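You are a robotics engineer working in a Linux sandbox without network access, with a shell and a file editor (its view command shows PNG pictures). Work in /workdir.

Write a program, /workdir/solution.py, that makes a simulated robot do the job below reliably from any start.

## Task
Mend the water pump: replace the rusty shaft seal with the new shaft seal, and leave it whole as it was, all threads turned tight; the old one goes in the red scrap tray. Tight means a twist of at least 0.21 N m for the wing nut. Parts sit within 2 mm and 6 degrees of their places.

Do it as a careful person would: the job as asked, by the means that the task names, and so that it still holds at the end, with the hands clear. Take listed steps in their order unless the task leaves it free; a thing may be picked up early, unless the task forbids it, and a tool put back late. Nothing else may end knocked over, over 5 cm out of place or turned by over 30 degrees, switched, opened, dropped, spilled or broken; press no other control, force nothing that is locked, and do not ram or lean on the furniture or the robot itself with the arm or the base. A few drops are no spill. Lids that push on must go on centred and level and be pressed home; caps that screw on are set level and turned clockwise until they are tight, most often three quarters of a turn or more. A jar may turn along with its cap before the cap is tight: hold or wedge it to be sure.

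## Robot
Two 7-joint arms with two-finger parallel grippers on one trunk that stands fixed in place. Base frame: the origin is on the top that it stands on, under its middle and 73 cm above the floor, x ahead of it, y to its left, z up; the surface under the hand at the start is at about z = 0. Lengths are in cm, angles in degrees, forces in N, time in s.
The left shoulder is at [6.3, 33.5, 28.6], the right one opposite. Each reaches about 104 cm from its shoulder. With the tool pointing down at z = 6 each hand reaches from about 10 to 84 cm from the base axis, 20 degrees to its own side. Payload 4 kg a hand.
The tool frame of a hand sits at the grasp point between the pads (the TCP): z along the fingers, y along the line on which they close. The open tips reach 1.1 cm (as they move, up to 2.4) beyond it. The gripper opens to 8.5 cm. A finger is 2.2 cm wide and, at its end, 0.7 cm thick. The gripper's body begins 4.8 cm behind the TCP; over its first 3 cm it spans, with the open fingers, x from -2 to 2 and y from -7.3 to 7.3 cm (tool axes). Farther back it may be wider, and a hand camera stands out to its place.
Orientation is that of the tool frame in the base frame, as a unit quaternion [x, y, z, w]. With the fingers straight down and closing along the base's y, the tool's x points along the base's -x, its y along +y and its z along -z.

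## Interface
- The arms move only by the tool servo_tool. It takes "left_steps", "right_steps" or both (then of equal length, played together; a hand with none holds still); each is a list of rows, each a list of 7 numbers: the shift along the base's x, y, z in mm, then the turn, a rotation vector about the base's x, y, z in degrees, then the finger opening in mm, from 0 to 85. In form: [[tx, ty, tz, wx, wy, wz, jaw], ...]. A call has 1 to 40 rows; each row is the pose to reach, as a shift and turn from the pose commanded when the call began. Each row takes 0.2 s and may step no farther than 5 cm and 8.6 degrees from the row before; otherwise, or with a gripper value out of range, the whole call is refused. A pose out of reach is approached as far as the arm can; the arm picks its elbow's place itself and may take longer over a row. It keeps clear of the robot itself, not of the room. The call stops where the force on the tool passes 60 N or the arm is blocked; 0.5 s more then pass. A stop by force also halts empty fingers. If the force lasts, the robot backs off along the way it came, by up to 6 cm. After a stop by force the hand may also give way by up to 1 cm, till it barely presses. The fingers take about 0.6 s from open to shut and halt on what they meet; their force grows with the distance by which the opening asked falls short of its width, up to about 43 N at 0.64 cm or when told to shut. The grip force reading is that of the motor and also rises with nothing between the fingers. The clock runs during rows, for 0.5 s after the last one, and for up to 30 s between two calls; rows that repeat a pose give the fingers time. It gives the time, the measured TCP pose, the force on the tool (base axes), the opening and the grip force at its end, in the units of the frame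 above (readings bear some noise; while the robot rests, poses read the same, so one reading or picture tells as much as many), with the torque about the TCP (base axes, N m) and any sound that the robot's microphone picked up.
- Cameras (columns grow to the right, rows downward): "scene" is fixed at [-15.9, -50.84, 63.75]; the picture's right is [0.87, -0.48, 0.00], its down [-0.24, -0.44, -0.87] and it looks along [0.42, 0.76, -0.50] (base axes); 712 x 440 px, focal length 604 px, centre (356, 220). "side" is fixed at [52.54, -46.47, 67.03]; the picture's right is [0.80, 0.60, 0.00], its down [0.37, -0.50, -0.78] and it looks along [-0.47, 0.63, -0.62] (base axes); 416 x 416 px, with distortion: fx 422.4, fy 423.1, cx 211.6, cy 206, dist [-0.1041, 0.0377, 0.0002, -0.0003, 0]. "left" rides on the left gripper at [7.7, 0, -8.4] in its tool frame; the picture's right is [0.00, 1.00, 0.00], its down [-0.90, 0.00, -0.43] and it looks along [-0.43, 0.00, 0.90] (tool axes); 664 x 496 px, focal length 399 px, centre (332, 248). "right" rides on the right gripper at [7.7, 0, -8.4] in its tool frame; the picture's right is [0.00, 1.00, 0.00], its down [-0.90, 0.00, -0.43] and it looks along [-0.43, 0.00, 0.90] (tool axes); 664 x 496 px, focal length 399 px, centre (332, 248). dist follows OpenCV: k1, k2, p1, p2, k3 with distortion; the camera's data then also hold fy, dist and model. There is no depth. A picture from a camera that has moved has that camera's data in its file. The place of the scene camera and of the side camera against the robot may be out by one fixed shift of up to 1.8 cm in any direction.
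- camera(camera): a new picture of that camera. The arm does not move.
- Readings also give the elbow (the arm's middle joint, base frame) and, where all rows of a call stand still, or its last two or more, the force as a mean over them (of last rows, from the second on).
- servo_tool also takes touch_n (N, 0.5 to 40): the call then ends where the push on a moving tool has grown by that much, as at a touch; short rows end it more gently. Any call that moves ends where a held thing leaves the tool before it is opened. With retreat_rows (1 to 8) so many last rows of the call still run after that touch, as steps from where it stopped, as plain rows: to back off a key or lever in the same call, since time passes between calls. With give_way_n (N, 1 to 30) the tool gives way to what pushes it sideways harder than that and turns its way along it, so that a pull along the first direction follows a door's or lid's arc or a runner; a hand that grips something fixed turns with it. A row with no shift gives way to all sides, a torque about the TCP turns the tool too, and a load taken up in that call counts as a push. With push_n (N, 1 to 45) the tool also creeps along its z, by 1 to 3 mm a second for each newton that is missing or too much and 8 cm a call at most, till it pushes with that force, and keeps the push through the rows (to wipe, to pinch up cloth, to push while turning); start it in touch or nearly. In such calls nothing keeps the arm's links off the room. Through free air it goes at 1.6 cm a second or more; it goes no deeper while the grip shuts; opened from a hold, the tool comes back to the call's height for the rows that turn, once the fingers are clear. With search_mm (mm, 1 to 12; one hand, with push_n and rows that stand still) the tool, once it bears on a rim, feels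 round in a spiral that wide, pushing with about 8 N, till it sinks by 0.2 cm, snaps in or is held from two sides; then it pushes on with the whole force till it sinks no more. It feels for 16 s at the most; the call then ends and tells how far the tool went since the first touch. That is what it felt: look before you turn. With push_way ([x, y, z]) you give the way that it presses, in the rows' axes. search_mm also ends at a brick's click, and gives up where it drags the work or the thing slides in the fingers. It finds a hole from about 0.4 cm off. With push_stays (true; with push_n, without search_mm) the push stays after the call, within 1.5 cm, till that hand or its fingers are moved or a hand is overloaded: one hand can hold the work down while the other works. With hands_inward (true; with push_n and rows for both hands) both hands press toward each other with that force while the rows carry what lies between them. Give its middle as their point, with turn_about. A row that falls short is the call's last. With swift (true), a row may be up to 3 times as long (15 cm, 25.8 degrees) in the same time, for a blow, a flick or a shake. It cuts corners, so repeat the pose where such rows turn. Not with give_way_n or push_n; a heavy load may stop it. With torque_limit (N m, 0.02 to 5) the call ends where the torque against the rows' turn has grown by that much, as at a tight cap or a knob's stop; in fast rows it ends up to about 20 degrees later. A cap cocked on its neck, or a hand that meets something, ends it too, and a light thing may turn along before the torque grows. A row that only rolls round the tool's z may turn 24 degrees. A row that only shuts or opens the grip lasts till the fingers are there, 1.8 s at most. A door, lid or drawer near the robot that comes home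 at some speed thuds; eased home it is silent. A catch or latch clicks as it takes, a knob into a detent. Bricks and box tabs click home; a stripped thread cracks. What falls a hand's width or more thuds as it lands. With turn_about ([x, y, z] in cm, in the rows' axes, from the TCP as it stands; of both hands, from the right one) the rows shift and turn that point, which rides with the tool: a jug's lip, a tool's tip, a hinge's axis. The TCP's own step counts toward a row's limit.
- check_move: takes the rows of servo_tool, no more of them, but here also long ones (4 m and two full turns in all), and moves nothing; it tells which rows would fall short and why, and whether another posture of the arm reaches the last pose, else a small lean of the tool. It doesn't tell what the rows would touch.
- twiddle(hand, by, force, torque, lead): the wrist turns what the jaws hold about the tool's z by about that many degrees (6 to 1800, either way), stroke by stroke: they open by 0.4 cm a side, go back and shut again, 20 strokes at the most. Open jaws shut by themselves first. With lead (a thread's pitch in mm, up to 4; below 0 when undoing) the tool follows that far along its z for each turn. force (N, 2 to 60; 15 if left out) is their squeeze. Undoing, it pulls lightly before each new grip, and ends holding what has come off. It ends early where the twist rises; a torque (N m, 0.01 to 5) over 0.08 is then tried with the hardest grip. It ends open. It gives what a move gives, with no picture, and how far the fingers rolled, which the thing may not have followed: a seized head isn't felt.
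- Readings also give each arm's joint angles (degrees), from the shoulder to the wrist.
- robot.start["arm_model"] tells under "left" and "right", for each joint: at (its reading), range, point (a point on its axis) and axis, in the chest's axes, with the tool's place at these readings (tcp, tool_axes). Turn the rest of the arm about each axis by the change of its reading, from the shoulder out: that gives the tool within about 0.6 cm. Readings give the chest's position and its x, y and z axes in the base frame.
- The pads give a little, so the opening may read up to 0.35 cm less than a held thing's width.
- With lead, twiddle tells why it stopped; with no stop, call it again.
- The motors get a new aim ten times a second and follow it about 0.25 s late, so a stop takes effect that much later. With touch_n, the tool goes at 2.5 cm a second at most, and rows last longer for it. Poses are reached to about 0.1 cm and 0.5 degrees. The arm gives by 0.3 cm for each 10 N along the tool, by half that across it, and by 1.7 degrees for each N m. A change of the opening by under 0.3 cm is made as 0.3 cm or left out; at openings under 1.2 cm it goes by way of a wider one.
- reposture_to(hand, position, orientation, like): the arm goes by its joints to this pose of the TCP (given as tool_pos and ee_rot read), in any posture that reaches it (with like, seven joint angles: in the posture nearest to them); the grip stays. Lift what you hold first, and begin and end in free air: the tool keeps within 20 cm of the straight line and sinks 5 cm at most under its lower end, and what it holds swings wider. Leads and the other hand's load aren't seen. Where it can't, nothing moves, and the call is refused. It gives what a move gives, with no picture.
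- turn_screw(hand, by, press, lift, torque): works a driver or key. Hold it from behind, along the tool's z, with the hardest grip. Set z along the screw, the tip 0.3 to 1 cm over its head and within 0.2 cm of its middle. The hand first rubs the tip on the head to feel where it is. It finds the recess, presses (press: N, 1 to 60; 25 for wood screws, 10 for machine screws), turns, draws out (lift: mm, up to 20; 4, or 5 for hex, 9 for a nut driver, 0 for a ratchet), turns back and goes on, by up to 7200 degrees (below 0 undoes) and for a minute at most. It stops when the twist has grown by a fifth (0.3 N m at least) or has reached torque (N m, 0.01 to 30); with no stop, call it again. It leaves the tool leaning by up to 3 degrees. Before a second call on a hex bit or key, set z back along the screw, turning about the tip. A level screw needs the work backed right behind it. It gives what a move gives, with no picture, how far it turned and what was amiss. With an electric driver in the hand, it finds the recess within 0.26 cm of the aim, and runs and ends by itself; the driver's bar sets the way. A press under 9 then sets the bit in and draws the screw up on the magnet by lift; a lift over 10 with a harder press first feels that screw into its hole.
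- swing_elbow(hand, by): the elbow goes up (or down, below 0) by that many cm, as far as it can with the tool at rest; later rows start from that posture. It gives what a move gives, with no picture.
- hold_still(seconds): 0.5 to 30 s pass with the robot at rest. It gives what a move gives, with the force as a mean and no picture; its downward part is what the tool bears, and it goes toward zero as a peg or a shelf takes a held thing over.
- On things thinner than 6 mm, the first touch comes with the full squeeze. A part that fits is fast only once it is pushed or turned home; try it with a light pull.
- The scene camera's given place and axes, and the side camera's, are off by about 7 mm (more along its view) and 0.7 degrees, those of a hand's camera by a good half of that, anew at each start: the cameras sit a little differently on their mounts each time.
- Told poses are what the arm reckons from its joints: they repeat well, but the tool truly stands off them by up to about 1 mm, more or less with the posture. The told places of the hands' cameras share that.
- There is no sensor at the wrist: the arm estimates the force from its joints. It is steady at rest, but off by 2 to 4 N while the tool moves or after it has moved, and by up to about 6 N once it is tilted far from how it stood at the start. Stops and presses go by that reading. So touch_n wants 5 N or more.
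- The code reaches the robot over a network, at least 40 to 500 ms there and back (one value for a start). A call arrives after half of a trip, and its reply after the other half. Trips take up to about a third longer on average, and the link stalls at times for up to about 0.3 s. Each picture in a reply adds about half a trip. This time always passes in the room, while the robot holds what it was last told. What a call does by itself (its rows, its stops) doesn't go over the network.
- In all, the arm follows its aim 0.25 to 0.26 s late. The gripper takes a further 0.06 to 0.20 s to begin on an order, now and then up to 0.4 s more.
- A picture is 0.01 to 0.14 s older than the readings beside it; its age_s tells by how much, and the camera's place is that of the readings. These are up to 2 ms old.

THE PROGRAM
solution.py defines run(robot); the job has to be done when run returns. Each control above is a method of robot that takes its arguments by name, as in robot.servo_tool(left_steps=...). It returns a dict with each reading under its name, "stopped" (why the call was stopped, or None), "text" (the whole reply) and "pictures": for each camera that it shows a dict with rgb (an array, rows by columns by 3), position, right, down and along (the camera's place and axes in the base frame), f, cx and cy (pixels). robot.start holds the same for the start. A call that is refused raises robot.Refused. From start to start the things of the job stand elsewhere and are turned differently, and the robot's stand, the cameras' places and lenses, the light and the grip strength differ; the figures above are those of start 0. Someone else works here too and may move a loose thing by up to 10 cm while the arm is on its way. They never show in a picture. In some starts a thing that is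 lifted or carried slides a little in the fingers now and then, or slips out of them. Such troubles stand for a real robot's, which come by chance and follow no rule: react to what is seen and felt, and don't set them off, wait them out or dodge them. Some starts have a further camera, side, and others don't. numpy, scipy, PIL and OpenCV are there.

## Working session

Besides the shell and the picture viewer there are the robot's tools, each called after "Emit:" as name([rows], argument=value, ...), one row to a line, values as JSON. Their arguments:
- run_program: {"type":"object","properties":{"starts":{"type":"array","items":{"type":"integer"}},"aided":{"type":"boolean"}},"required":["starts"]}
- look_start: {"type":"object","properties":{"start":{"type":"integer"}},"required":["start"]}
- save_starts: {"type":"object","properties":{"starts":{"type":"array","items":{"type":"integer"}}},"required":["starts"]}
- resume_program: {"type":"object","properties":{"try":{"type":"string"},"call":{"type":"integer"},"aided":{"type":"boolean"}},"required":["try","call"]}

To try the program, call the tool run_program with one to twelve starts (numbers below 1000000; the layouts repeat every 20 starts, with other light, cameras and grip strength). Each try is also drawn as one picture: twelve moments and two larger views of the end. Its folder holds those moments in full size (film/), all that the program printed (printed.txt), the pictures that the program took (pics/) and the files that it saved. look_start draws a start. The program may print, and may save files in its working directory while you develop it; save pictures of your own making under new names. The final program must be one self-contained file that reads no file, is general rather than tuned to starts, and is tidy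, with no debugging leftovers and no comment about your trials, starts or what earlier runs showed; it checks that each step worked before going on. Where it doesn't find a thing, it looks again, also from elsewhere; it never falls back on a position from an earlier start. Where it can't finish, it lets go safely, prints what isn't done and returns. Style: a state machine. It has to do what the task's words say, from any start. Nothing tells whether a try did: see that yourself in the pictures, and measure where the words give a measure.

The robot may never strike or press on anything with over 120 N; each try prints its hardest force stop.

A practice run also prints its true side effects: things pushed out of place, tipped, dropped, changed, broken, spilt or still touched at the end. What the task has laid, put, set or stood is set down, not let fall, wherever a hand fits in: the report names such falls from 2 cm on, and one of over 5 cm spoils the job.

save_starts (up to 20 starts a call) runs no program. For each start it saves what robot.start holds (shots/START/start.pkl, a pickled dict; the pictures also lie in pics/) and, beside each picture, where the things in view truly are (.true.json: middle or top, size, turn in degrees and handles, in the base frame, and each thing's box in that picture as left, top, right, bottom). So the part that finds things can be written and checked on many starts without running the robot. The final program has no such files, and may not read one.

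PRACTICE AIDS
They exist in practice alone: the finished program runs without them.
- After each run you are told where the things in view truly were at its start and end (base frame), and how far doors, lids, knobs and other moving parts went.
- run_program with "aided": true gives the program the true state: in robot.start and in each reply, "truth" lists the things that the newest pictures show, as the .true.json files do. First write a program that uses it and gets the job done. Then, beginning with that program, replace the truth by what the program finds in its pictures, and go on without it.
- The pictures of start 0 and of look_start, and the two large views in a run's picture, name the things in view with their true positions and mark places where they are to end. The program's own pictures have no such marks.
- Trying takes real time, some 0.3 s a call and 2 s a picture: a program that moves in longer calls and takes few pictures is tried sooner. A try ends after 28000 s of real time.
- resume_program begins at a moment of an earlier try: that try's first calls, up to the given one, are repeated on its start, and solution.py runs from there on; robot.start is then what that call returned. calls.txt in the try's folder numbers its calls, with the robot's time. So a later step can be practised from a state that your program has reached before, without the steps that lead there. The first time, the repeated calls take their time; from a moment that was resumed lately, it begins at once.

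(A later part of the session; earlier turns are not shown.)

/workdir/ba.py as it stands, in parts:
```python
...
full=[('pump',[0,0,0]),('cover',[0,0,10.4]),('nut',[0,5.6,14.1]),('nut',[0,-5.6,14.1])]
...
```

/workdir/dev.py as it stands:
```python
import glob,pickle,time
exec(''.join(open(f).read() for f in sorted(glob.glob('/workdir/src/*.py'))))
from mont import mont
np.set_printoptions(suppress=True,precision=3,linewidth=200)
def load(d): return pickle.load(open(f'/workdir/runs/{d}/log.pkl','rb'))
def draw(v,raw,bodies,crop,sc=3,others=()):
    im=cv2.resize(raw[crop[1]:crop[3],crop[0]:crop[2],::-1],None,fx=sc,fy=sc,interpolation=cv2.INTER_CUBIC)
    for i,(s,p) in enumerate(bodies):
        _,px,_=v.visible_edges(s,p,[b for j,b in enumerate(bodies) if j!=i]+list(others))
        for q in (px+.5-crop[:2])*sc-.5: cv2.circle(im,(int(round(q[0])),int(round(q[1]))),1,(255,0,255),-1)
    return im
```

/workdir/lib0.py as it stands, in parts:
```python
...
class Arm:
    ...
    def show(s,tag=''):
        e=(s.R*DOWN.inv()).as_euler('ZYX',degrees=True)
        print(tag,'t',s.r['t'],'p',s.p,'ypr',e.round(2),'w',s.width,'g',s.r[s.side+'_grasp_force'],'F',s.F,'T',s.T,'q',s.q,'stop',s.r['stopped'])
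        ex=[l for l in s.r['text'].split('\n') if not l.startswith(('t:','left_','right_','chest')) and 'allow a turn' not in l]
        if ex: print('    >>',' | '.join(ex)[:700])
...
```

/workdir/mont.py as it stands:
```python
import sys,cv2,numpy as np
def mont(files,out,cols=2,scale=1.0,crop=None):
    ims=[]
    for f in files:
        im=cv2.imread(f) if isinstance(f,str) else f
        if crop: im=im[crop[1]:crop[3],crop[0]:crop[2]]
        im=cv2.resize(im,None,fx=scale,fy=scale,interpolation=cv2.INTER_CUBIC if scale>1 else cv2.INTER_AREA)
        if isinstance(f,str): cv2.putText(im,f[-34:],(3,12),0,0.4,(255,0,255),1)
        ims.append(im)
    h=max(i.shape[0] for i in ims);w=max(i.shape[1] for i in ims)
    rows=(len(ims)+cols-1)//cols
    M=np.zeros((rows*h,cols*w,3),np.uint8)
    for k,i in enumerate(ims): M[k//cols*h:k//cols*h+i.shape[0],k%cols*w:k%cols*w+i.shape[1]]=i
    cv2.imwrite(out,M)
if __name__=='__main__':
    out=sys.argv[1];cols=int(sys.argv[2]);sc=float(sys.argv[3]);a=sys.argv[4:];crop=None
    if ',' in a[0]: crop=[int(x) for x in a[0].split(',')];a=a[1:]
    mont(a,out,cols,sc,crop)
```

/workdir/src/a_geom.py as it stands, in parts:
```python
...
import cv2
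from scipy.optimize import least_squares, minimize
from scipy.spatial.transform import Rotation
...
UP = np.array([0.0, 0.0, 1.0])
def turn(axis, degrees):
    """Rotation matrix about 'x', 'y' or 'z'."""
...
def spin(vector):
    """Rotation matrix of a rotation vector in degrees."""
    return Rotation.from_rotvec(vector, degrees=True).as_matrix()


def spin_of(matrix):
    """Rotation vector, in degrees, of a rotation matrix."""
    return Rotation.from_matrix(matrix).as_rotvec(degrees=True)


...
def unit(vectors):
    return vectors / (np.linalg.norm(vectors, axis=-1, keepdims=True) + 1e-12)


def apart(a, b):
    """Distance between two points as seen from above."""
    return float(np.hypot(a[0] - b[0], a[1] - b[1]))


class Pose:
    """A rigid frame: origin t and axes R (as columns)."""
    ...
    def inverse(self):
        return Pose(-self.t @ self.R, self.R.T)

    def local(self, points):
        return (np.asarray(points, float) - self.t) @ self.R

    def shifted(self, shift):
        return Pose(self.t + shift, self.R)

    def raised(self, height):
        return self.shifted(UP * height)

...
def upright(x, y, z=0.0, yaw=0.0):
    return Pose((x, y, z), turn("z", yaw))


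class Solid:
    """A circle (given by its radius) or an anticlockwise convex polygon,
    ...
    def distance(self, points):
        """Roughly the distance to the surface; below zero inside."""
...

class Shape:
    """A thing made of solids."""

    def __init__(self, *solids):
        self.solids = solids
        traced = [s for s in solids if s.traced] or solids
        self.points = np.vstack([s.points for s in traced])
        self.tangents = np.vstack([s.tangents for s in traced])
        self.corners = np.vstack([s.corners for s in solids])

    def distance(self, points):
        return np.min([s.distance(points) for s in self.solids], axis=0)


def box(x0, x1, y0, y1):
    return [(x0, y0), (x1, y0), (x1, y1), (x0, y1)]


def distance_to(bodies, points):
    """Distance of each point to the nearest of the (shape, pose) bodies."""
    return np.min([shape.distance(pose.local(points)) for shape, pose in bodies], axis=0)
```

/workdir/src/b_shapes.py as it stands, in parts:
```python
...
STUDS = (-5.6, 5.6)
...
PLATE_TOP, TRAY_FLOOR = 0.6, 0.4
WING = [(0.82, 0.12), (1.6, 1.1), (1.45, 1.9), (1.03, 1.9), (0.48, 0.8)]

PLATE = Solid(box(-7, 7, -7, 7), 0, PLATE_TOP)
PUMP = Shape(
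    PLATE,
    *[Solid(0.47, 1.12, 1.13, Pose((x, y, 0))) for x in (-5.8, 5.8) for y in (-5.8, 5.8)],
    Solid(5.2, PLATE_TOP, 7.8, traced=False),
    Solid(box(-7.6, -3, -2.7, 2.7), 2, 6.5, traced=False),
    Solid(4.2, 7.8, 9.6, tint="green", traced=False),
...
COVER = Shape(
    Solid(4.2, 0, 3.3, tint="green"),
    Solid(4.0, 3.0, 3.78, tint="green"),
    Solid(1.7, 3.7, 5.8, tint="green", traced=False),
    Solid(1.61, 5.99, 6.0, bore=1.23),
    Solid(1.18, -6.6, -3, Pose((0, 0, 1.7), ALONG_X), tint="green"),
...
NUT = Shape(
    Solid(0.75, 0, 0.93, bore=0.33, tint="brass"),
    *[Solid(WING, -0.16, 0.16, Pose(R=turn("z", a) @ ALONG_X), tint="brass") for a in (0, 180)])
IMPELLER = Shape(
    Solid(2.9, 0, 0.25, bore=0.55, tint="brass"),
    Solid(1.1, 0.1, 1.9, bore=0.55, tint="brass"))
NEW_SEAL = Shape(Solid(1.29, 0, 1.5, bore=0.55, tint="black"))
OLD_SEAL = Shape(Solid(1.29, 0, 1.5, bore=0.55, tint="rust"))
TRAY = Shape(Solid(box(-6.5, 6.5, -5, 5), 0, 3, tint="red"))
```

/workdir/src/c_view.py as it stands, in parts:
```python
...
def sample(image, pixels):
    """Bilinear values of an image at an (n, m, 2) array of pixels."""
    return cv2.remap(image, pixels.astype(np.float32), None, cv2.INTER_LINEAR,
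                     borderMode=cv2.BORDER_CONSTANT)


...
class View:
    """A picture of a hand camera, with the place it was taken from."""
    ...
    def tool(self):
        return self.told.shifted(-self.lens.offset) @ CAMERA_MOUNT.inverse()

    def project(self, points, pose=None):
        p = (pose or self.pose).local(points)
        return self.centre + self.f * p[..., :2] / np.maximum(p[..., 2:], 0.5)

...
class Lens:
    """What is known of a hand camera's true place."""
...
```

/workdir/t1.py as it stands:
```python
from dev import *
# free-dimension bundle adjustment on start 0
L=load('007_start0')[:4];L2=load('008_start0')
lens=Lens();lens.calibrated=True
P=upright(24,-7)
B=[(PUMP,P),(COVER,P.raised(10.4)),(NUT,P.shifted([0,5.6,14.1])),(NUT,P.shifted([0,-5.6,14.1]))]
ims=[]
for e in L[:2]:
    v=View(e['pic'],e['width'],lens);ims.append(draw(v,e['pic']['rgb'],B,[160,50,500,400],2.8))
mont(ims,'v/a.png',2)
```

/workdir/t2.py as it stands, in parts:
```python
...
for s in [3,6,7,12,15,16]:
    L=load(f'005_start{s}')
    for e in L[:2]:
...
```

```bash
cd /workdir && ls runs/013_start0/pics | head -8; ls runs/013_start0/pics | wc -l; du -sh runs; df -h . | tail -1; cat runs/013_start0/pics/$(ls runs/013_start0/pics | grep json | tail -1); python3 - <<'E'
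from dev import *
for run in ['007_start1','007_start8']:
    L=load(run)
    for e in L[:13:2]:
        v=View(e['pic'],e['width'],Lens())
        print(e['tag'],e['c'],v.tool.t-e['c'],v.tool.t-e['p'],spin_of(v.tool.R@Rotation.from_quat(e['C']).as_matrix().T))
x,off=pickle.load(open('lens0.pkl','rb'));lens=Lens();lens.offset=off;lens.error=Pose(x[:3],spin(x[3:6]))
L=load('008_start0');ims=[]
for i in (7,6,8,9):
  for z in (12.45,13.05):
    v=View(L[i]['pic'],8.5,lens);g=np.mgrid[-3.2:3.2:.0133,-3.2:3.2:.0133]
    im=sample(L[i]['pic']['rgb'],v.project(np.dstack([g[1]+24,-g[0]-7,0*g[0]+z])))[...,::-1].copy()
    for k in range(-3,4):
        p=int((k+3.2)/.0133);cv2.line(im,(p,0),(p,500),(255,0,0),1);cv2.line(im,(0,p),(500,p),(255,0,0),1)
    ims.append(im)
mont(ims[::2]+ims[1::2],'v/a.png',4)
E
```

```text
334_left.json
334_left.png
336_left.json
336_left.png
339_left.json
339_left.png
344_left.json
344_left.png
62
536M	runs
/dev/vda        252G  2.0G   80G   3% /
{"position": [23.98, -14.57, 28.24], "right": [-1.0, -0.0007, 0.0039], "down": [0.001, 0.9029, 0.4298], "along": [-0.0039, 0.4298, -0.9029], "f": 398.8, "cx": 332.0, "cy": 248.0, "age_s": 0.051}cal [23.96  -7.    22.854] [ 0.038  0.072 -0.025] [ 0.078  0.082 -0.011] [0.176 0.084 0.117]
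cal [24.04  -7.    22.854] [-0.06   0.087  0.054] [-0.05   0.087  0.028] [ 0.047  0.206 -0.002]
nut [ 24.  -12.6  22. ] [ 0.022  0.126 -0.006] [0.002 0.096 0.024] [0.024 0.122 0.241]
nut [ 24.  -12.6  17.1] [-0.029  0.153  0.053] [-0.009  0.093  0.023] [ 0.03   0.13  -0.237]
held [ 24.   -12.6   21.15] [-0.061  0.078  0.029] [-0.001  0.088  0.019] [ 0.029  0.214 -0.031]
set [ 25.99 -21.02   3.12] [-0.027  0.089  0.024] [-0.027  0.089  0.024] [ 0.058  0.135 -0.005]
nut [24.  -1.4 22. ] [-0.016  0.072  0.064] [0.014 0.092 0.024] [0.126 0.043 0.173]
cal [23.96  -7.    22.854] [ 0.129 -0.001 -0.002] [ 0.129 -0.001  0.032] [0.051 0.281 0.237]
cal [24.04  -7.    22.854] [ 0.059 -0.046  0.067] [ 0.069 -0.016  0.011] [-0.097  0.006 -0.282]
nut [ 24.  -12.6  22. ] [ 0.105 -0.019  0.034] [ 0.095 -0.059  0.004] [ 0.047 -0.103 -0.115]
nut [ 24.  -12.6  17.1] [ 0.046  0.003 -0.045] [ 0.066 -0.007 -0.045] [-0.007 -0.111 -0.119]
held [ 24.   -12.6   21.15] [ 0.063 -0.06   0.047] [ 0.043 -0.03   0.017] [ 0.221  0.05  -0.059]
set [ 26.   -21.04   3.13] [ 0.073 -0.03   0.017] [ 0.073 -0.03   0.017] [0.035 0.048 0.031]
nut [24.  -1.4 22. ] [ 0.177 -0.035 -0.016] [ 0.127 -0.015  0.014] [-0.049 -0.182  0.164]
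```

View /workdir/v/a.png

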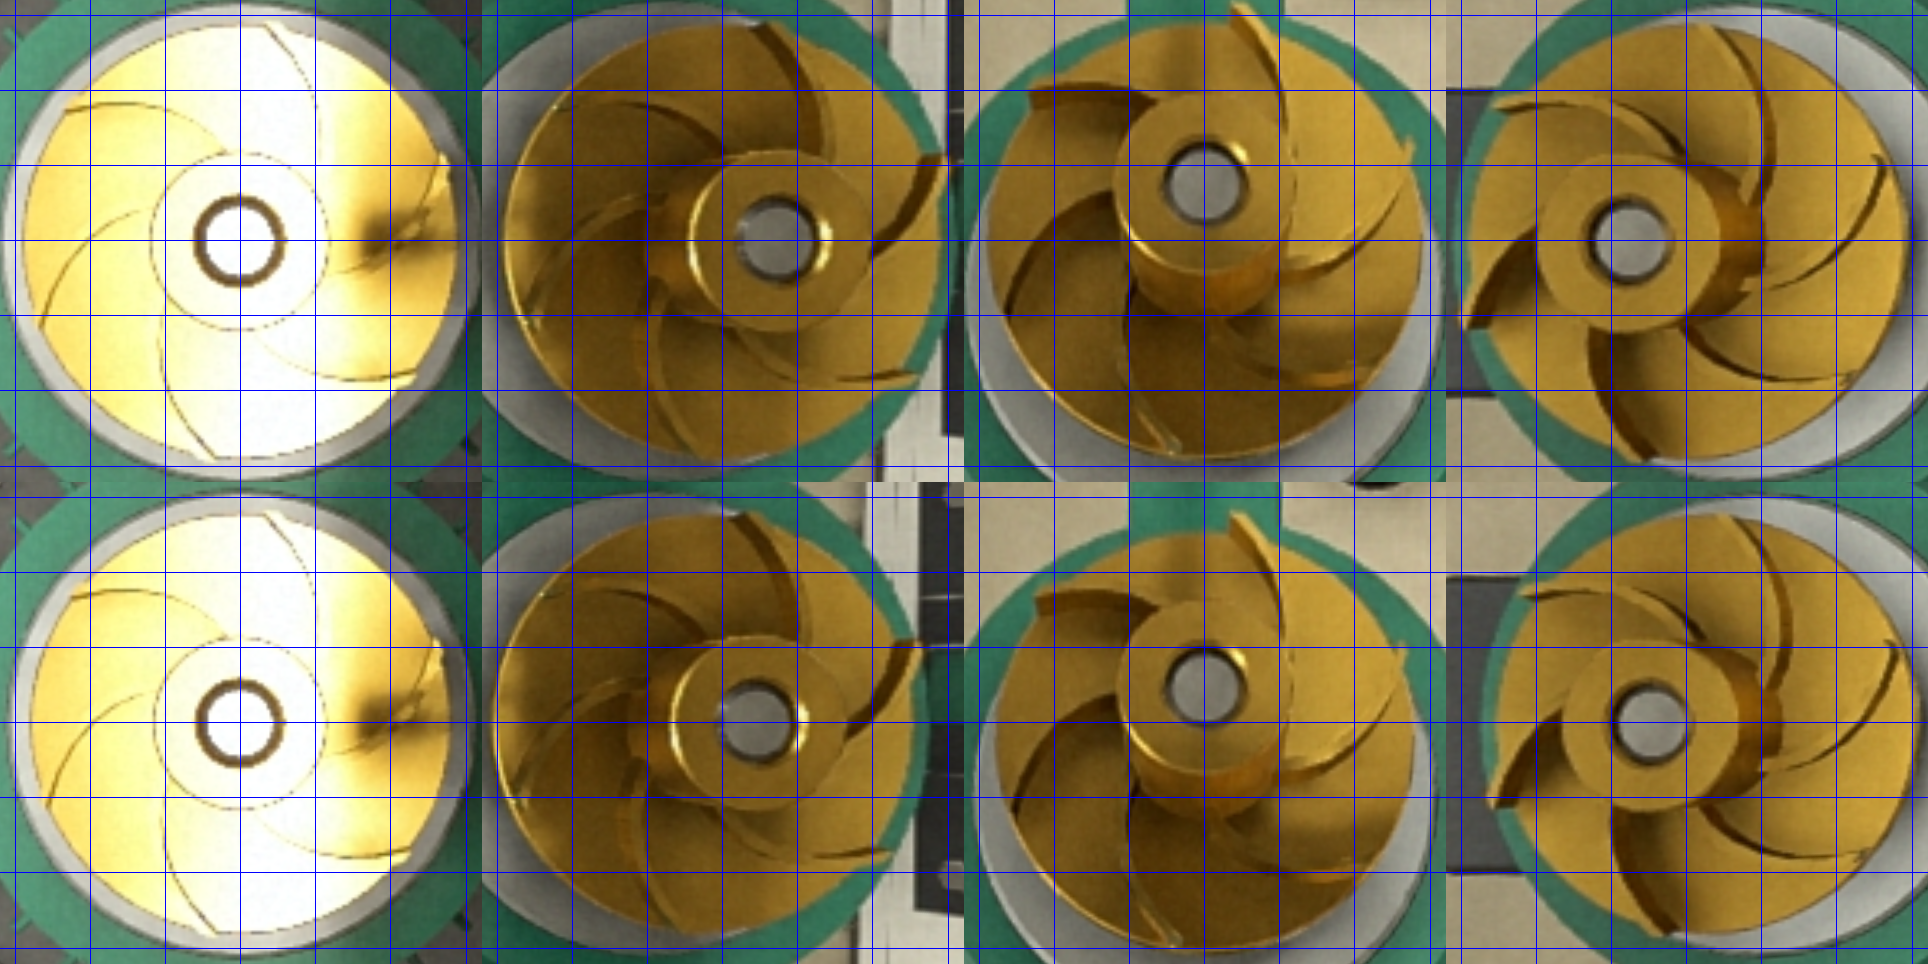

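```bash
cd /workdir && mkdir -p old && mv e[0-9].py lib0.py g.py t1.py t2.py ba.py old/ && python3 - <<'E'
s=open('src/a_geom.py').read()
i=s.index('class Shape:')
s=s[:i]+'''class Shape:
    """A thing made of solids. A body is a shape together with its pose."""

    def __init__(self, *solids):
        self.solids = solids
        traced = [s for s in solids if s.traced] or solids
        self.points = np.vstack([s.points for s in traced])
        self.tangents = np.vstack([s.tangents for s in traced])
        self.corners = np.vstack([s.corners for s in solids])
        self.low, self.high = self.corners.min(0), self.corners.max(0)


def box(x0, x1, y0, y1):
    return [(x0, y0), (x1, y0), (x1, y1), (x0, y1)]


def bar(start, end, width):
    """The rectangle of that width along a line."""
    start, end = np.array(start), np.array(end)
    side = unit(end - start)[::-1] * [1, -1] * width / 2
    return [start + side, end + side, end - side, start - side]


def distance_to(bodies, points, limit):
    """Distance of each point to the nearest of the bodies, up to a limit."""
    nearest = np.full(points.shape[:-1], float(limit))
    for shape, pose in bodies:
        p = pose.local(points)
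        close = ((p > shape.low - limit) & (p < shape.high + limit)).all(-1)
        if close.any():
            p = p[close]
            nearest[close] = np.min([nearest[close]] + [s.distance(p) for s in shape.solids], 0)
    return nearest


def line(start, end, step, twist=8.0):
    """Poses from start (left out) to end, no more than step and twist apart."""
    shift, rotation = end.t - start.t, spin_of(end.R @ start.R.T)
    n = int(max(np.linalg.norm(shift) / step, np.linalg.norm(rotation) / twist)) + 1
    return [Pose(start.t + shift * k / n, spin(rotation * k / n) @ start.R)
            for k in range(1, n + 1)]


'''
s=s.replace("from scipy.optimize import least_squares, minimize","from scipy.optimize import minimize")
open('src/a_geom.py','w').write(s)
s=open('src/b_shapes.py').read()
s=s.replace('''    Solid(1.1, 0.1, 1.9, bore=0.55, tint="brass"))''','''    Solid(1.1, 0.1, 1.9, bore=0.55, tint="brass"),
    *[Solid(bar(VANE[i], VANE[i + 1], 0.15), 0.25, 0.9 - 0.08 * i, Pose(R=turn("z", a)), tint="brass")
      for i in range(3) for a in range(0, 360, 60)])''')
s=s.replace("(0.48, 0.8)]\n","(0.48, 0.8)]\nVANE = [(1.0, 0.55), (1.1, 1.35), (0.9, 2.1), (0.42, 2.8)]\n")
s=s.rstrip()+'''
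TRAY = Shape(Solid(box(-6.3, 6.3, -4.8, 4.8), 0, TRAY_FLOOR, tint="red", traced=False),
             *[Solid(box(x - 0.15, x + 0.15, -4.7, 4.7), 0, 3, tint="red") for x in (-6.35, 6.35)],
             *[Solid(box(-6.2, 6.2, y - 0.15, y + 0.15), 0, 3, tint="red") for y in (-4.85, 4.85)])
LEAFLET = Shape(Solid(box(-0.05, 0, -21, 21), 0, 29.7, Pose(R=turn("y", 27)), tint="white"),
                Solid([(0.2, 0), (19.3, 0), (13.4, 26)], -20.9, 20.9, Pose(R=turn("x", 90)), traced=False))


class Kind:
    """How a kind of thing looks and where the fingers take it.

    middle:   height of its middle over its foot
    blob:     radius of its patch of colour, seen from above
    period:   the turn after which it looks the same again (0 if it is round)
    width:    how wide it is between the pads
    pinch:    height over its foot at which the pads close on it
    tips:     height over its foot down to which the finger tips go
    """

    def __init__(self, shape, tint, middle, blob, period, width=0.0, pinch=0.0, tips=0.0):
        self.shape, self.tint, self.middle, self.blob = shape, tint, UP * middle, blob
        self.period, self.width, self.pinch, self.tips = period, width, pinch, tips
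        self.radius = np.hypot(*shape.corners.T[:2]).max()
        self.rests = [Pose()]


KINDS = {
    "nut": Kind(NUT, "brass", 0.8, 0.9, 180, width=3.2, pinch=1.1, tips=0.3),
    "cover": Kind(COVER, "green", 3.0, 4.2, 360, width=3.4, pinch=5.1, tips=4.2),
    "impeller": Kind(IMPELLER, "brass", 0.6, 2.9, 60, width=2.2, pinch=1.5, tips=1.0),
    "old seal": Kind(OLD_SEAL, "rust", 0.75, 1.3, 0, width=2.6, pinch=0.8, tips=0.25),
    "new seal": Kind(NEW_SEAL, "black", 0.75, 1.3, 0, width=2.55, pinch=0.8, tips=0.25),
    "tray": Kind(TRAY, "red", 1.5, 5.5, 180),
}


'''
s=s.replace('TRAY = Shape(Solid(box(-6.5, 6.5, -5, 5), 0, 3, tint="red"))\n','')
open('src/b_shapes.py','w').write(s)
E
cat > src/c_view.py <<'E'
# -------------------------------------------------------------------- vision

CAMERA_MOUNT = Pose((7.7, 0, -8.42), turn("y", -25.47) @ turn("z", 90))
RAY_STEPS = np.geomspace(0.06, 22, 40)
CELL = 0.25
MAP = np.moveaxis(np.mgrid[-20:70:CELL, -60:60:CELL], 0, -1)

# How far a fit may move a thing: along x, y, z in cm, about them in degrees.
ON_LEVEL = (1, 1, 0.02, 0.2, 0.2, 15)
LENS_DOUBT = (0.2, 0.2, 0.4, 0.3, 0.3, 0.3)


def sample(image, pixels):
    """Bilinear values of an image at an (n, m, 2) array of pixels."""
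    return cv2.remap(image, pixels.astype(np.float32), None, cv2.INTER_LINEAR,
                     borderMode=cv2.BORDER_CONSTANT)


def disc(radius):
    size = 2 * int(round(radius)) + 1
    return cv2.getStructuringElement(cv2.MORPH_ELLIPSE, (size, size))


def tip_reach(width):
    """How far the finger tips stand beyond the TCP at an opening."""
    return float(np.interp(width, [0, 3, 4.5, 6, 8.5], [2.4, 2.35, 2.15, 1.9, 1.1]))


def finger_shape(width):
    """The fingers and their links in the tool frame, as they block the view."""
    w, tip = width / 2, tip_reach(width)
    solids = []
    for frame in (Pose(), Pose(R=turn("z", 180))):
        solids += [Solid(box(-1.15, 1.15, w, w + 0.8), tip - 3.9, tip + 0.05, frame),
                   Solid(box(-0.8, 0.8, w, w + 1.6), tip - 5, tip - 0.9, frame),
                   Solid(box(-1.4, 1.4, w + 0.3, w + 3), -4.5, tip - 3.7, frame),
                   Solid(box(-2.0, 2.0, w + 1.5, w + 4.5), -5.5, tip - 4.6, frame)]
    return Shape(*solids)


class Lens:
    """What is known of a hand camera: its true place and how it shows the bench."""

    def __init__(self):
        self.error = Pose()
        self.offset = np.zeros(3)
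        self.calibrated = False
        self.bench = None


class View:
    """A picture of a hand camera, with the place it was taken from."""

    def __init__(self, picture, tcp, width, lens):
        self.rgb = cv2.GaussianBlur(np.asarray(picture["rgb"], np.float32), (0, 0), 0.8)
        self.size = np.array(self.rgb.shape[1::-1])
        self.f = picture["f"]
        self.centre = np.array([picture["cx"], picture["cy"]]) - 0.5
        axes = np.c_[picture["right"], picture["down"], picture["along"]]
        self.told = Pose(picture["position"], Rotation.from_matrix(axes).as_matrix())
        self.offset = (self.told @ CAMERA_MOUNT.inverse()).t - tcp
        self.lens = lens
        r, g, b = np.moveaxis(np.log(self.rgb + 2), -1, 0)
        self.colour = np.dstack([r - g, g - b, g])
        gx, gy = (cv2.Sobel(self.rgb, -1, i, 1 - i, scale=1 / 8) for i in (1, 0))
        xx, xy, yy = (gx * gx).mean(2), (gx * gy).mean(2), (gy * gy).mean(2)
        floor = (1.2 + 0.02 * self.rgb.mean(2)) ** 2
        self.grain = np.dstack([xx - yy, 2 * xy]) / (xx + yy + floor)[..., None]
        fingers = self.silhouette([(finger_shape(width), self.tool)])
        self.field = 1 - cv2.dilate(fingers, disc(3 if lens.calibrated else 18))
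        if lens.bench is None:
            ahead = np.moveaxis(np.mgrid[10:32, -35:35, 0:1], 0, -1)[:, :, 0]
            pixels = self.project(ahead)
            lens.bench = np.median(sample(self.colour, pixels)[sample(self.field, pixels) > 0], 0)

    @property
    def pose(self):
        return self.told.shifted(-self.lens.offset) @ self.lens.error

    @property
    def tool(self):
        return self.told.shifted(-self.lens.offset) @ CAMERA_MOUNT.inverse()

    def project(self, points):
        p = self.pose.local(points)
        return self.centre + self.f * p[..., :2] / np.maximum(p[..., 2:], 0.5)

    def scale_at(self, point):
        """Pixels per cm."""
        return self.f / max(self.pose.local(point)[2], 5.0)

    def on_plane(self, pixels, z):
        """Where the rays through the pixels meet the level plane at z."""
        pose, flat = self.pose, (np.asarray(pixels, float) - self.centre) / self.f
        rays = flat @ pose.R[:, :2].T + pose.R[:, 2]
        return pose.t + rays * (z - pose.t[2]) / np.minimum(rays[..., 2:], -1e-3)

    def from_above(self, mask, z):
        """A mask of the picture, laid out on the map at height z."""
        points = np.dstack([MAP, np.full(MAP.shape[:2], z)])
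        return sample(mask.astype(np.float32), self.project(points).clip(-9, 9999))

    def tinted(self, tint):
        """Mask of the pixels of a colour."""
        red, yellow, light = np.moveaxis(self.colour - self.lens.bench, -1, 0)
        tests = {
            "bench": lambda: (abs(red) < 0.07) & (abs(yellow) < 0.07) & (abs(light + 0.2) < 0.5),
            "white": lambda: (light - 3 * yellow > 0.35) & (abs(red) < 0.12) & (light > -0.1),
            "black": lambda: (light < -0.7) & (abs(red + 0.05) < 0.18) & (abs(yellow + 0.08) < 0.2),
            "green": lambda: red < -0.45,
            "brass": lambda: (yellow > 0.2) & (red > -0.15) & (red < 0.6 * yellow),
            "rust": lambda: (red > 0.2) & (yellow > 0.15 * red) & (yellow < 1.3 * red),
            "red": lambda: (red > 0.45) & (yellow < 0.15 * red),
        }
        return tests[tint]() * self.field

    def silhouette(self, bodies, tint=None):
        """Mask of the pixels that the bodies (or their solids of one tint) cover."""
        mask = np.zeros(self.size[::-1], np.uint8)
        for shape, pose in bodies:
            for solid in shape.solids:
                if tint in (None, solid.tint):
                    pixels = (self.project(pose(solid.corners)) * 16).round().astype(np.int32)
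                    cv2.fillConvexPoly(mask, cv2.convexHull(pixels), 1, shift=4)
        return mask

    def sees(self, points, bodies):
        """Which points are in the picture, hidden by neither a finger nor a body."""
        pixels = self.project(points)
        seen = ((pixels > 4) & (pixels < self.size - 5)).all(1)
        seen[seen] = self.field[tuple(pixels[seen].round().astype(int).T[::-1])] > 0
        seen[seen] = in_sight(self.pose.t, points[seen], bodies)
        return seen

    def visible_edges(self, bodies, others):
        """The bodies' edge points in sight, with their pixels and normals."""
        points = np.vstack([pose(shape.points) for shape, pose in bodies])
        tangents = np.vstack([shape.tangents @ pose.R.T for shape, pose in bodies])
        seen = self.sees(points, [*bodies, *others])
        pixels = self.project(points[seen])
        along = unit(self.project(points[seen] + 0.01 * tangents[seen]) - pixels)
        return points[seen], pixels, along[:, ::-1] * [1, -1]

    def agreement(self, pixels, normals):
        """From -1 to 1: how clearly an edge with that normal runs through each pixel."""
        x, y = normals.T
        return (sample(self.grain, pixels) * np.c_[x * x - y * y, 2 * x * y]).sum(-1)

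    def best_shift(self, pixels, normals, span):
        """The shift, within span pixels, that lays the edges best on the picture's."""
        if len(pixels) < 12:
            return np.zeros(2), 0.0
        steps = 1.5 * np.arange(-int(span / 1.5), int(span / 1.5) + 1)
        shifts = np.stack(np.meshgrid(steps, steps), -1).reshape(-1, 1, 2)
        every = len(pixels) // 400 + 1
        merit = self.agreement(shifts + pixels[::every], normals[::every]).mean(1)
        return shifts[merit.argmax(), 0], float(merit.max())

    def nearest_edges(self, pixels, normals, reach):
        """The edge of the picture next to each pixel along its normal, and its weight."""
        steps = np.arange(-reach - 1, reach + 1.1, 0.5)
        profile = sample(self.rgb, pixels[:, None] + normals[:, None] * steps[:, None])
        slope = np.linalg.norm(profile[:, 2:] - profile[:, :-2], axis=2)
        before, here, after = slope[:, :-2], slope[:, 1:-1], slope[:, 2:]
        steps = steps[2:-2]
        merit = (here >= before) * (here >= after) * here / (here + 12)
        best = (np.arange(len(pixels)), (merit * np.exp(-(steps / reach) ** 2)).argmax(1))
        bend = np.maximum(2 * here[best] - before[best] - after[best], 1e-3)
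        offset = steps[best[1]] + np.clip(0.25 * (after[best] - before[best]) / bend, -0.5, 0.5)
        found = pixels + normals * offset[:, None]
        return found, self.agreement(found[None], normals)[0].clip(0, 1) * (merit[best] > 0)

    def edge_score(self, bodies, others=()):
        """From 0 to 1: how well the bodies' edges show."""
        return self.best_shift(*self.visible_edges(bodies, others)[1:], 0)[1]

    def tint_score(self, kind, pose, others):
        """Up to 1: how well the thing's colour fills its outline and ends there."""
        inside, tinted = self.silhouette([(kind.shape, pose)], kind.tint), self.tinted(kind.tint)
        pixels = np.argwhere(inside)
        pixels = pixels[::len(pixels) // 200 + 1]
        top = pose(kind.shape.corners)[:, 2].max()
        seen = pixels[self.sees(self.on_plane(pixels[:, ::-1], top), others)]
        if len(seen) < 0.25 * len(pixels) + 5:
            return 0.0
        around = cv2.dilate(inside, disc(0.5 * self.scale_at(pose.t))) * self.field
        around = around > cv2.dilate(inside | self.silhouette(others), disc(1))
        return tinted[tuple(seen.T)].mean() - tinted[around].sum() / (around.sum() + 20)

    def score(self, kind, pose, others):
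        """Up to 1: how well the picture shows such a thing at that pose."""
        return (self.edge_score([(kind.shape, pose)], others) + self.tint_score(kind, pose, others)) / 2


def in_sight(eye, points, bodies):
    """Which points no body hides from the eye."""
    path = points[:, None] + unit(eye - points)[:, None] * RAY_STEPS[:, None]
    return (distance_to(bodies, path, 0.01) > -0.01).all(1)


def fit(views, bodies, pivot, freedom, others=(), span=0.0, lens=None):
    """The move about the pivot that lays the bodies' edges on those of the pictures.

    They are first looked for up to span cm aside. A lens is fitted along, if given.
    """
    spread = np.r_[freedom, LENS_DOUBT if lens else ()]

    def move_for(x):
        step = x * spread
        if lens:
            lens.error = Pose(step[6:9], spin(step[9:]))
        return pivot @ Pose(step[:3], spin(step[3:6])) @ pivot.inverse()

    def misses(x):
        move = move_for(x)
        return np.concatenate([((view.project(move(points)) - found) * normals).sum(1)
                               for view, points, normals, found, _ in matches])

    x, ones = np.zeros(len(spread)), np.eye(len(spread))
    for reach, aside in ((5, span), (4, 0), (3, 0), (2, 0), (2, 0)):
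        move, matches = move_for(x), []
        for view in views:
            points, pixels, normals = view.visible_edges([(s, move @ p) for s, p in bodies], others)
            if len(points) >= 12:
                shift, _ = view.best_shift(pixels, normals, aside * view.scale_at(points.mean(0)))
                matches.append((view, move.local(points), normals,
                                *view.nearest_edges(pixels + shift, normals, reach)))
        if not matches:
            break
        trust = np.concatenate([match[-1] for match in matches])
        for tolerance in (50 if aside else reach, reach / 2, reach / 3):
            miss = misses(x)
            slopes = np.array([misses(x + 1e-3 * e) - miss for e in ones]) / 1e-3
            weighted = slopes * trust / (1 + (miss / tolerance) ** 2) / 4
            x = x - np.linalg.solve(weighted @ slopes.T + ones, weighted @ miss + x)
    return move_for(x)


def settle(view, kind, pose, freedom, others, span=0.0, axes=None):
    """The pose near the given one that fits the picture best, with its score."""
    pivot = Pose(pose(kind.middle), axes)
    pose = fit([view], [(kind.shape, pose)], pivot, freedom, others, span) @ pose
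    return view.score(kind, pose, others), pose


def patches(view, mask, z, radius, count):
    """Middles of the patches of a mask that are most like a level disc of that radius."""
    plan = view.from_above(mask, z)
    inner, outer = (cv2.filter2D(plan, -1, d / d.sum())
                    for d in (disc(radius / CELL), disc(1.8 * radius / CELL)))
    merit, found = inner - outer, []
    while len(found) < count and merit.max() > 0.15:
        peak = MAP[np.unravel_index(merit.argmax(), merit.shape)]
        merit[np.linalg.norm(MAP - peak, axis=-1) < 2 * radius] = 0
        found.append(peak)
    return found


def slide(view, bodies, others, span):
    """The level shift, within span cm, at which the bodies' edges show best, and how well."""
    points, pixels, normals = view.visible_edges(bodies, others)
    if len(points) < 12:
        return 0.0, np.zeros(3)
    middle = points.mean(0)
    shift, merit = view.best_shift(pixels, normals, span * view.scale_at(middle))
    return merit, view.on_plane(view.project(middle) + shift, middle[2]) - middle


def best(scored, count=1):
    """The best of some (score, ...) tuples."""
    return sorted(scored, key=lambda entry: -entry[0])[:count]


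def find_leaflet(views):
    """Pose of the sheet that covers most white and least bench, or None."""
    maps = [view.tinted("white").astype(np.float32) - view.tinted("bench") for view in views]

    def misfit(x):
        sheet = [(LEAFLET, upright(x[0], x[1], 0, x[2]))]
        return -sum(float(m[v.silhouette(sheet, "white") > 0].sum()) for v, m in zip(views, maps))

    first = min(np.mgrid[24:60:6, -32:33:8, -30:31:30].reshape(3, -1).T, key=misfit)
    simplex = first + np.vstack([np.zeros(3), np.diag([3, 4, 12])])
    result = minimize(misfit, first, method="Nelder-Mead",
                      options={"initial_simplex": simplex, "xatol": 0.1, "fatol": 20})
    return upright(*result.x[:2], 0, result.x[2]) if result.fun < -1500 else None


E
cat > t3.py <<'E'
from dev import *
for s in [3,6,7,12,15,16]:
    L=load(f'005_start{s}');lens={'left':Lens(),'right':Lens()}
    V=[View(e['pic'],e['p'],e['width'],lens[e['side']]) for e in L]
    T={t['name']:t for e in L for t in e['truth'] if 'centre' in t}
    t=time.time();lf=find_leaflet(V[:2]);print(s,'leaflet',lf([9.65,0,0])[:2],round(lf.yaw-90,1),T['leaflet']['centre'],T['leaflet']['yaw'],round(time.time()-t,1))
    whole=lambda P:[(PUMP,P),(COVER,P.raised(10.4))]+[(NUT,P@Pose((0,y,14.1))) for y in STUDS]
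    R=[]
    for v in V[:2]:
        t=time.time();C=[]
        for p in patches(v,v.tinted('green'),13,4.2,2):
            for yaw in range(0,360,10):
                P=upright(*p,0,yaw+4);m,sh=slide(v,whole(P),[],2.5);C.append((m,P.shifted(sh)))
        for m,P in best(C,3):
            P=fit([v],whole(P),P,ON_LEVEL,span=1)@P;R.append((v.edge_score(whole(P)),P));print('   ',round(m,2),P.t,round(P.yaw,1),round(R[-1][0],2),round(v.tint_score(KINDS['cover'],P.raised(10.4),[(PUMP,P)]),2),end=';')
        print(round(time.time()-t,1))
    P=best(R)[0][1]
    for side in lens:
        t=time.time();vs=[v for v in V if v.lens is lens[side]];lens[side].offset=np.mean([v.offset for v in vs],0)
        Q=fit(vs,whole(P),P,(1,1,0,0,0,5),span=1.5,lens=lens[side])@P
        print('  ',side,Q.t,round(Q.yaw,2),lens[side].error.t,spin_of(lens[side].error.R),np.round([v.edge_score(whole(Q)) for v in vs],2),round(time.time()-t,1))
E
python3 t3.py
```

```text
3 leaflet [56.63  -1.444] -77.2 [56.3, -1.5, 13.3] -78.0 0.2
    0.38 [28.441 -2.14   0.006] 0.1 0.66 0.76;    0.36 [28.462 -2.145  0.004] -89.6 0.53 0.63;    0.36 [28.551 -2.135  0.003] -96.0 0.34 0.58;7.4
    0.26 [29.156 -1.831  0.004] -4.3 0.37 0.73;    0.24 [29.191 -1.839  0.003] -84.4 0.32 0.72;    0.24 [29.146 -1.835  0.003] -184.6 0.29 0.68;8.5
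   left [29.012 -2.003  0.002] 0.03 [-0.103 -0.039  0.225] [-0.602  0.178  0.025] [0.64 0.69 0.64 0.69 0.68] 2.8
   right [29.047 -1.993  0.002] -0.32 [ 0.054 -0.042  0.782] [-0.    -0.022  0.063] [0.65 0.65 0.67 0.7  0.66] 2.9
6 leaflet [ 42.805 -19.683] -70.5 [42.1, -19.8, 13.3] -72.0 0.2
    0.17 [ 19.5   -10.466   0.   ] -256.7 0.12 -0.02;    0.16 [ 19.412 -10.474  -0.001] -265.8 0.14 -0.03;    0.15 [ 19.645 -10.488   0.   ] -246.2 0.13 -0.09;5.2
    0.31 [ 18.971 -17.367  -0.002] -6.0 0.3 0.66;    0.31 [ 18.933 -17.356  -0.01 ] 0.3 0.67 0.67;    0.3 [ 18.962 -17.371  -0.003] -96.2 0.29 0.57;8.2
   left [ 19.009 -16.996  -0.01 ] 0.1 [ 0.291 -0.229 -0.259] [-0.23   0.304  0.025] [0.73 0.71 0.73 0.75 0.76] 2.7
   right [ 18.957 -17.025  -0.01 ] 0.18 [ 0.238 -0.025 -0.772] [-0.116 -0.031  0.129] [0.7  0.73 0.73 0.75 0.74] 2.7
7 leaflet [ 46.28  -19.142] -80.8 [45.6, -19.4, 13.3] -78.0 0.2
    0.15 [ 19.628 -10.142  -0.   ] -14.7 0.15 -0.08;    0.15 [ 20.878 -10.345   0.001] -215.3 0.1 -0.09;    0.14 [ 19.68  -10.238  -0.   ] -78.1 0.12 -0.06;5.2
    0.32 [ 19.043 -17.451  -0.004] -180.1 0.7 0.67;    0.31 [ 19.048 -17.452  -0.005] -0.0 0.71 0.69;    0.31 [ 19.062 -17.434   0.   ] -6.5 0.33 0.69;7.9
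   left [ 19.029 -17.022  -0.005] 0.07 [-0.017 -0.05  -0.125] [-0.153 -0.073  0.315] [0.74 0.75 0.75 0.77 0.72] 2.7
   right [ 18.909 -17.094  -0.005] 0.16 [ 0.306 -0.102 -0.295] [ 0.076  0.16  -0.12 ] [0.71 0.67 0.72 0.72 0.72] 2.9
12 leaflet [ 51.421 -24.031] -101.4 [51.8, -24.6, 13.3] -101.0 0.2
    0.15 [21.379 -9.977  0.   ] -255.1 0.09 -0.06;    0.14 [ 24.585 -10.216  -0.   ] -107.2 0.12 -0.07;    0.14 [ 23.994 -10.059   0.   ] -36.9 0.12 -0.15;5.3
    0.32 [ 23.369 -16.903  -0.004] 0.3 0.67 0.72;    0.32 [ 23.465 -17.088   0.001] -87.7 0.36 0.64;    0.32 [ 23.366 -16.903  -0.003] -179.7 0.63 0.66;9.0
   left [ 23.955 -16.978  -0.008] 0.1 [-0.029 -0.004  0.763] [ 0.13  -0.381 -0.111] [0.66 0.68 0.68 0.7  0.67] 2.8
   right [ 23.926 -16.963  -0.008] 0.19 [ 0.258  0.174 -0.264] [-0.515 -0.519  0.054] [0.62 0.68 0.7  0.71 0.66] 2.7
15 leaflet [54.131 -7.288] -98.1 [53.8, -7.4, 13.3] -97.0 0.2
    0.25 [ 28.85  -16.705   0.009] -0.6 0.68 0.81;    0.24 [ 28.787 -16.808   0.004] -86.4 0.35 0.65;    0.2 [ 28.778 -16.818   0.004] 4.4 0.41 0.73;7.6
    0.32 [ 28.425 -16.905   0.001] 1.4 0.45 0.7;    0.3 [ 28.673 -16.91   -0.001] -5.8 0.29 0.74;    0.3 [ 28.604 -16.834  -0.005] -180.3 0.63 0.67;9.5
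   left [ 29.041 -16.92    0.009] 0.25 [-0.302  0.309  0.693] [ 0.488 -0.209 -0.649] [0.7  0.7  0.71 0.76 0.73] 2.7
   right [ 28.997 -16.958   0.008] -0.46 [ 0.111  0.022 -0.342] [-0.247 -0.238 -0.044] [0.67 0.69 0.7  0.73 0.67] 2.7
16 leaflet [ 56.963 -18.854] -96.5 [56.9, -18.5, 13.3] -96.0 0.2
    0.18 [ 28.744 -11.712  -0.001] 2.7 0.39 0.66;    0.17 [ 28.581 -10.517  -0.   ] -4.9 0.15 0.27;    0.16 [ 28.751 -11.701  -0.001] -177.3 0.36 0.53;5.1
    0.32 [ 28.71  -12.322   0.008] -0.4 0.62 0.74;    0.31 [ 28.703 -12.322   0.007] -180.4 0.6 0.66;    0.3 [ 28.729 -12.289   0.004] 89.9 0.49 0.56;9.4
   left [ 28.961 -12.013   0.006] 0.08 [-0.023  0.191 -0.086] [-0.113  0.255 -0.312] [0.66 0.7  0.7  0.75 0.71] 3.0
   right [ 28.899 -12.017   0.006] -0.07 [ 0.17  -0.051  0.456] [-0.156  0.284 -0.381] [0.63 0.65 0.69 0.74 0.7 ] 2.9
```

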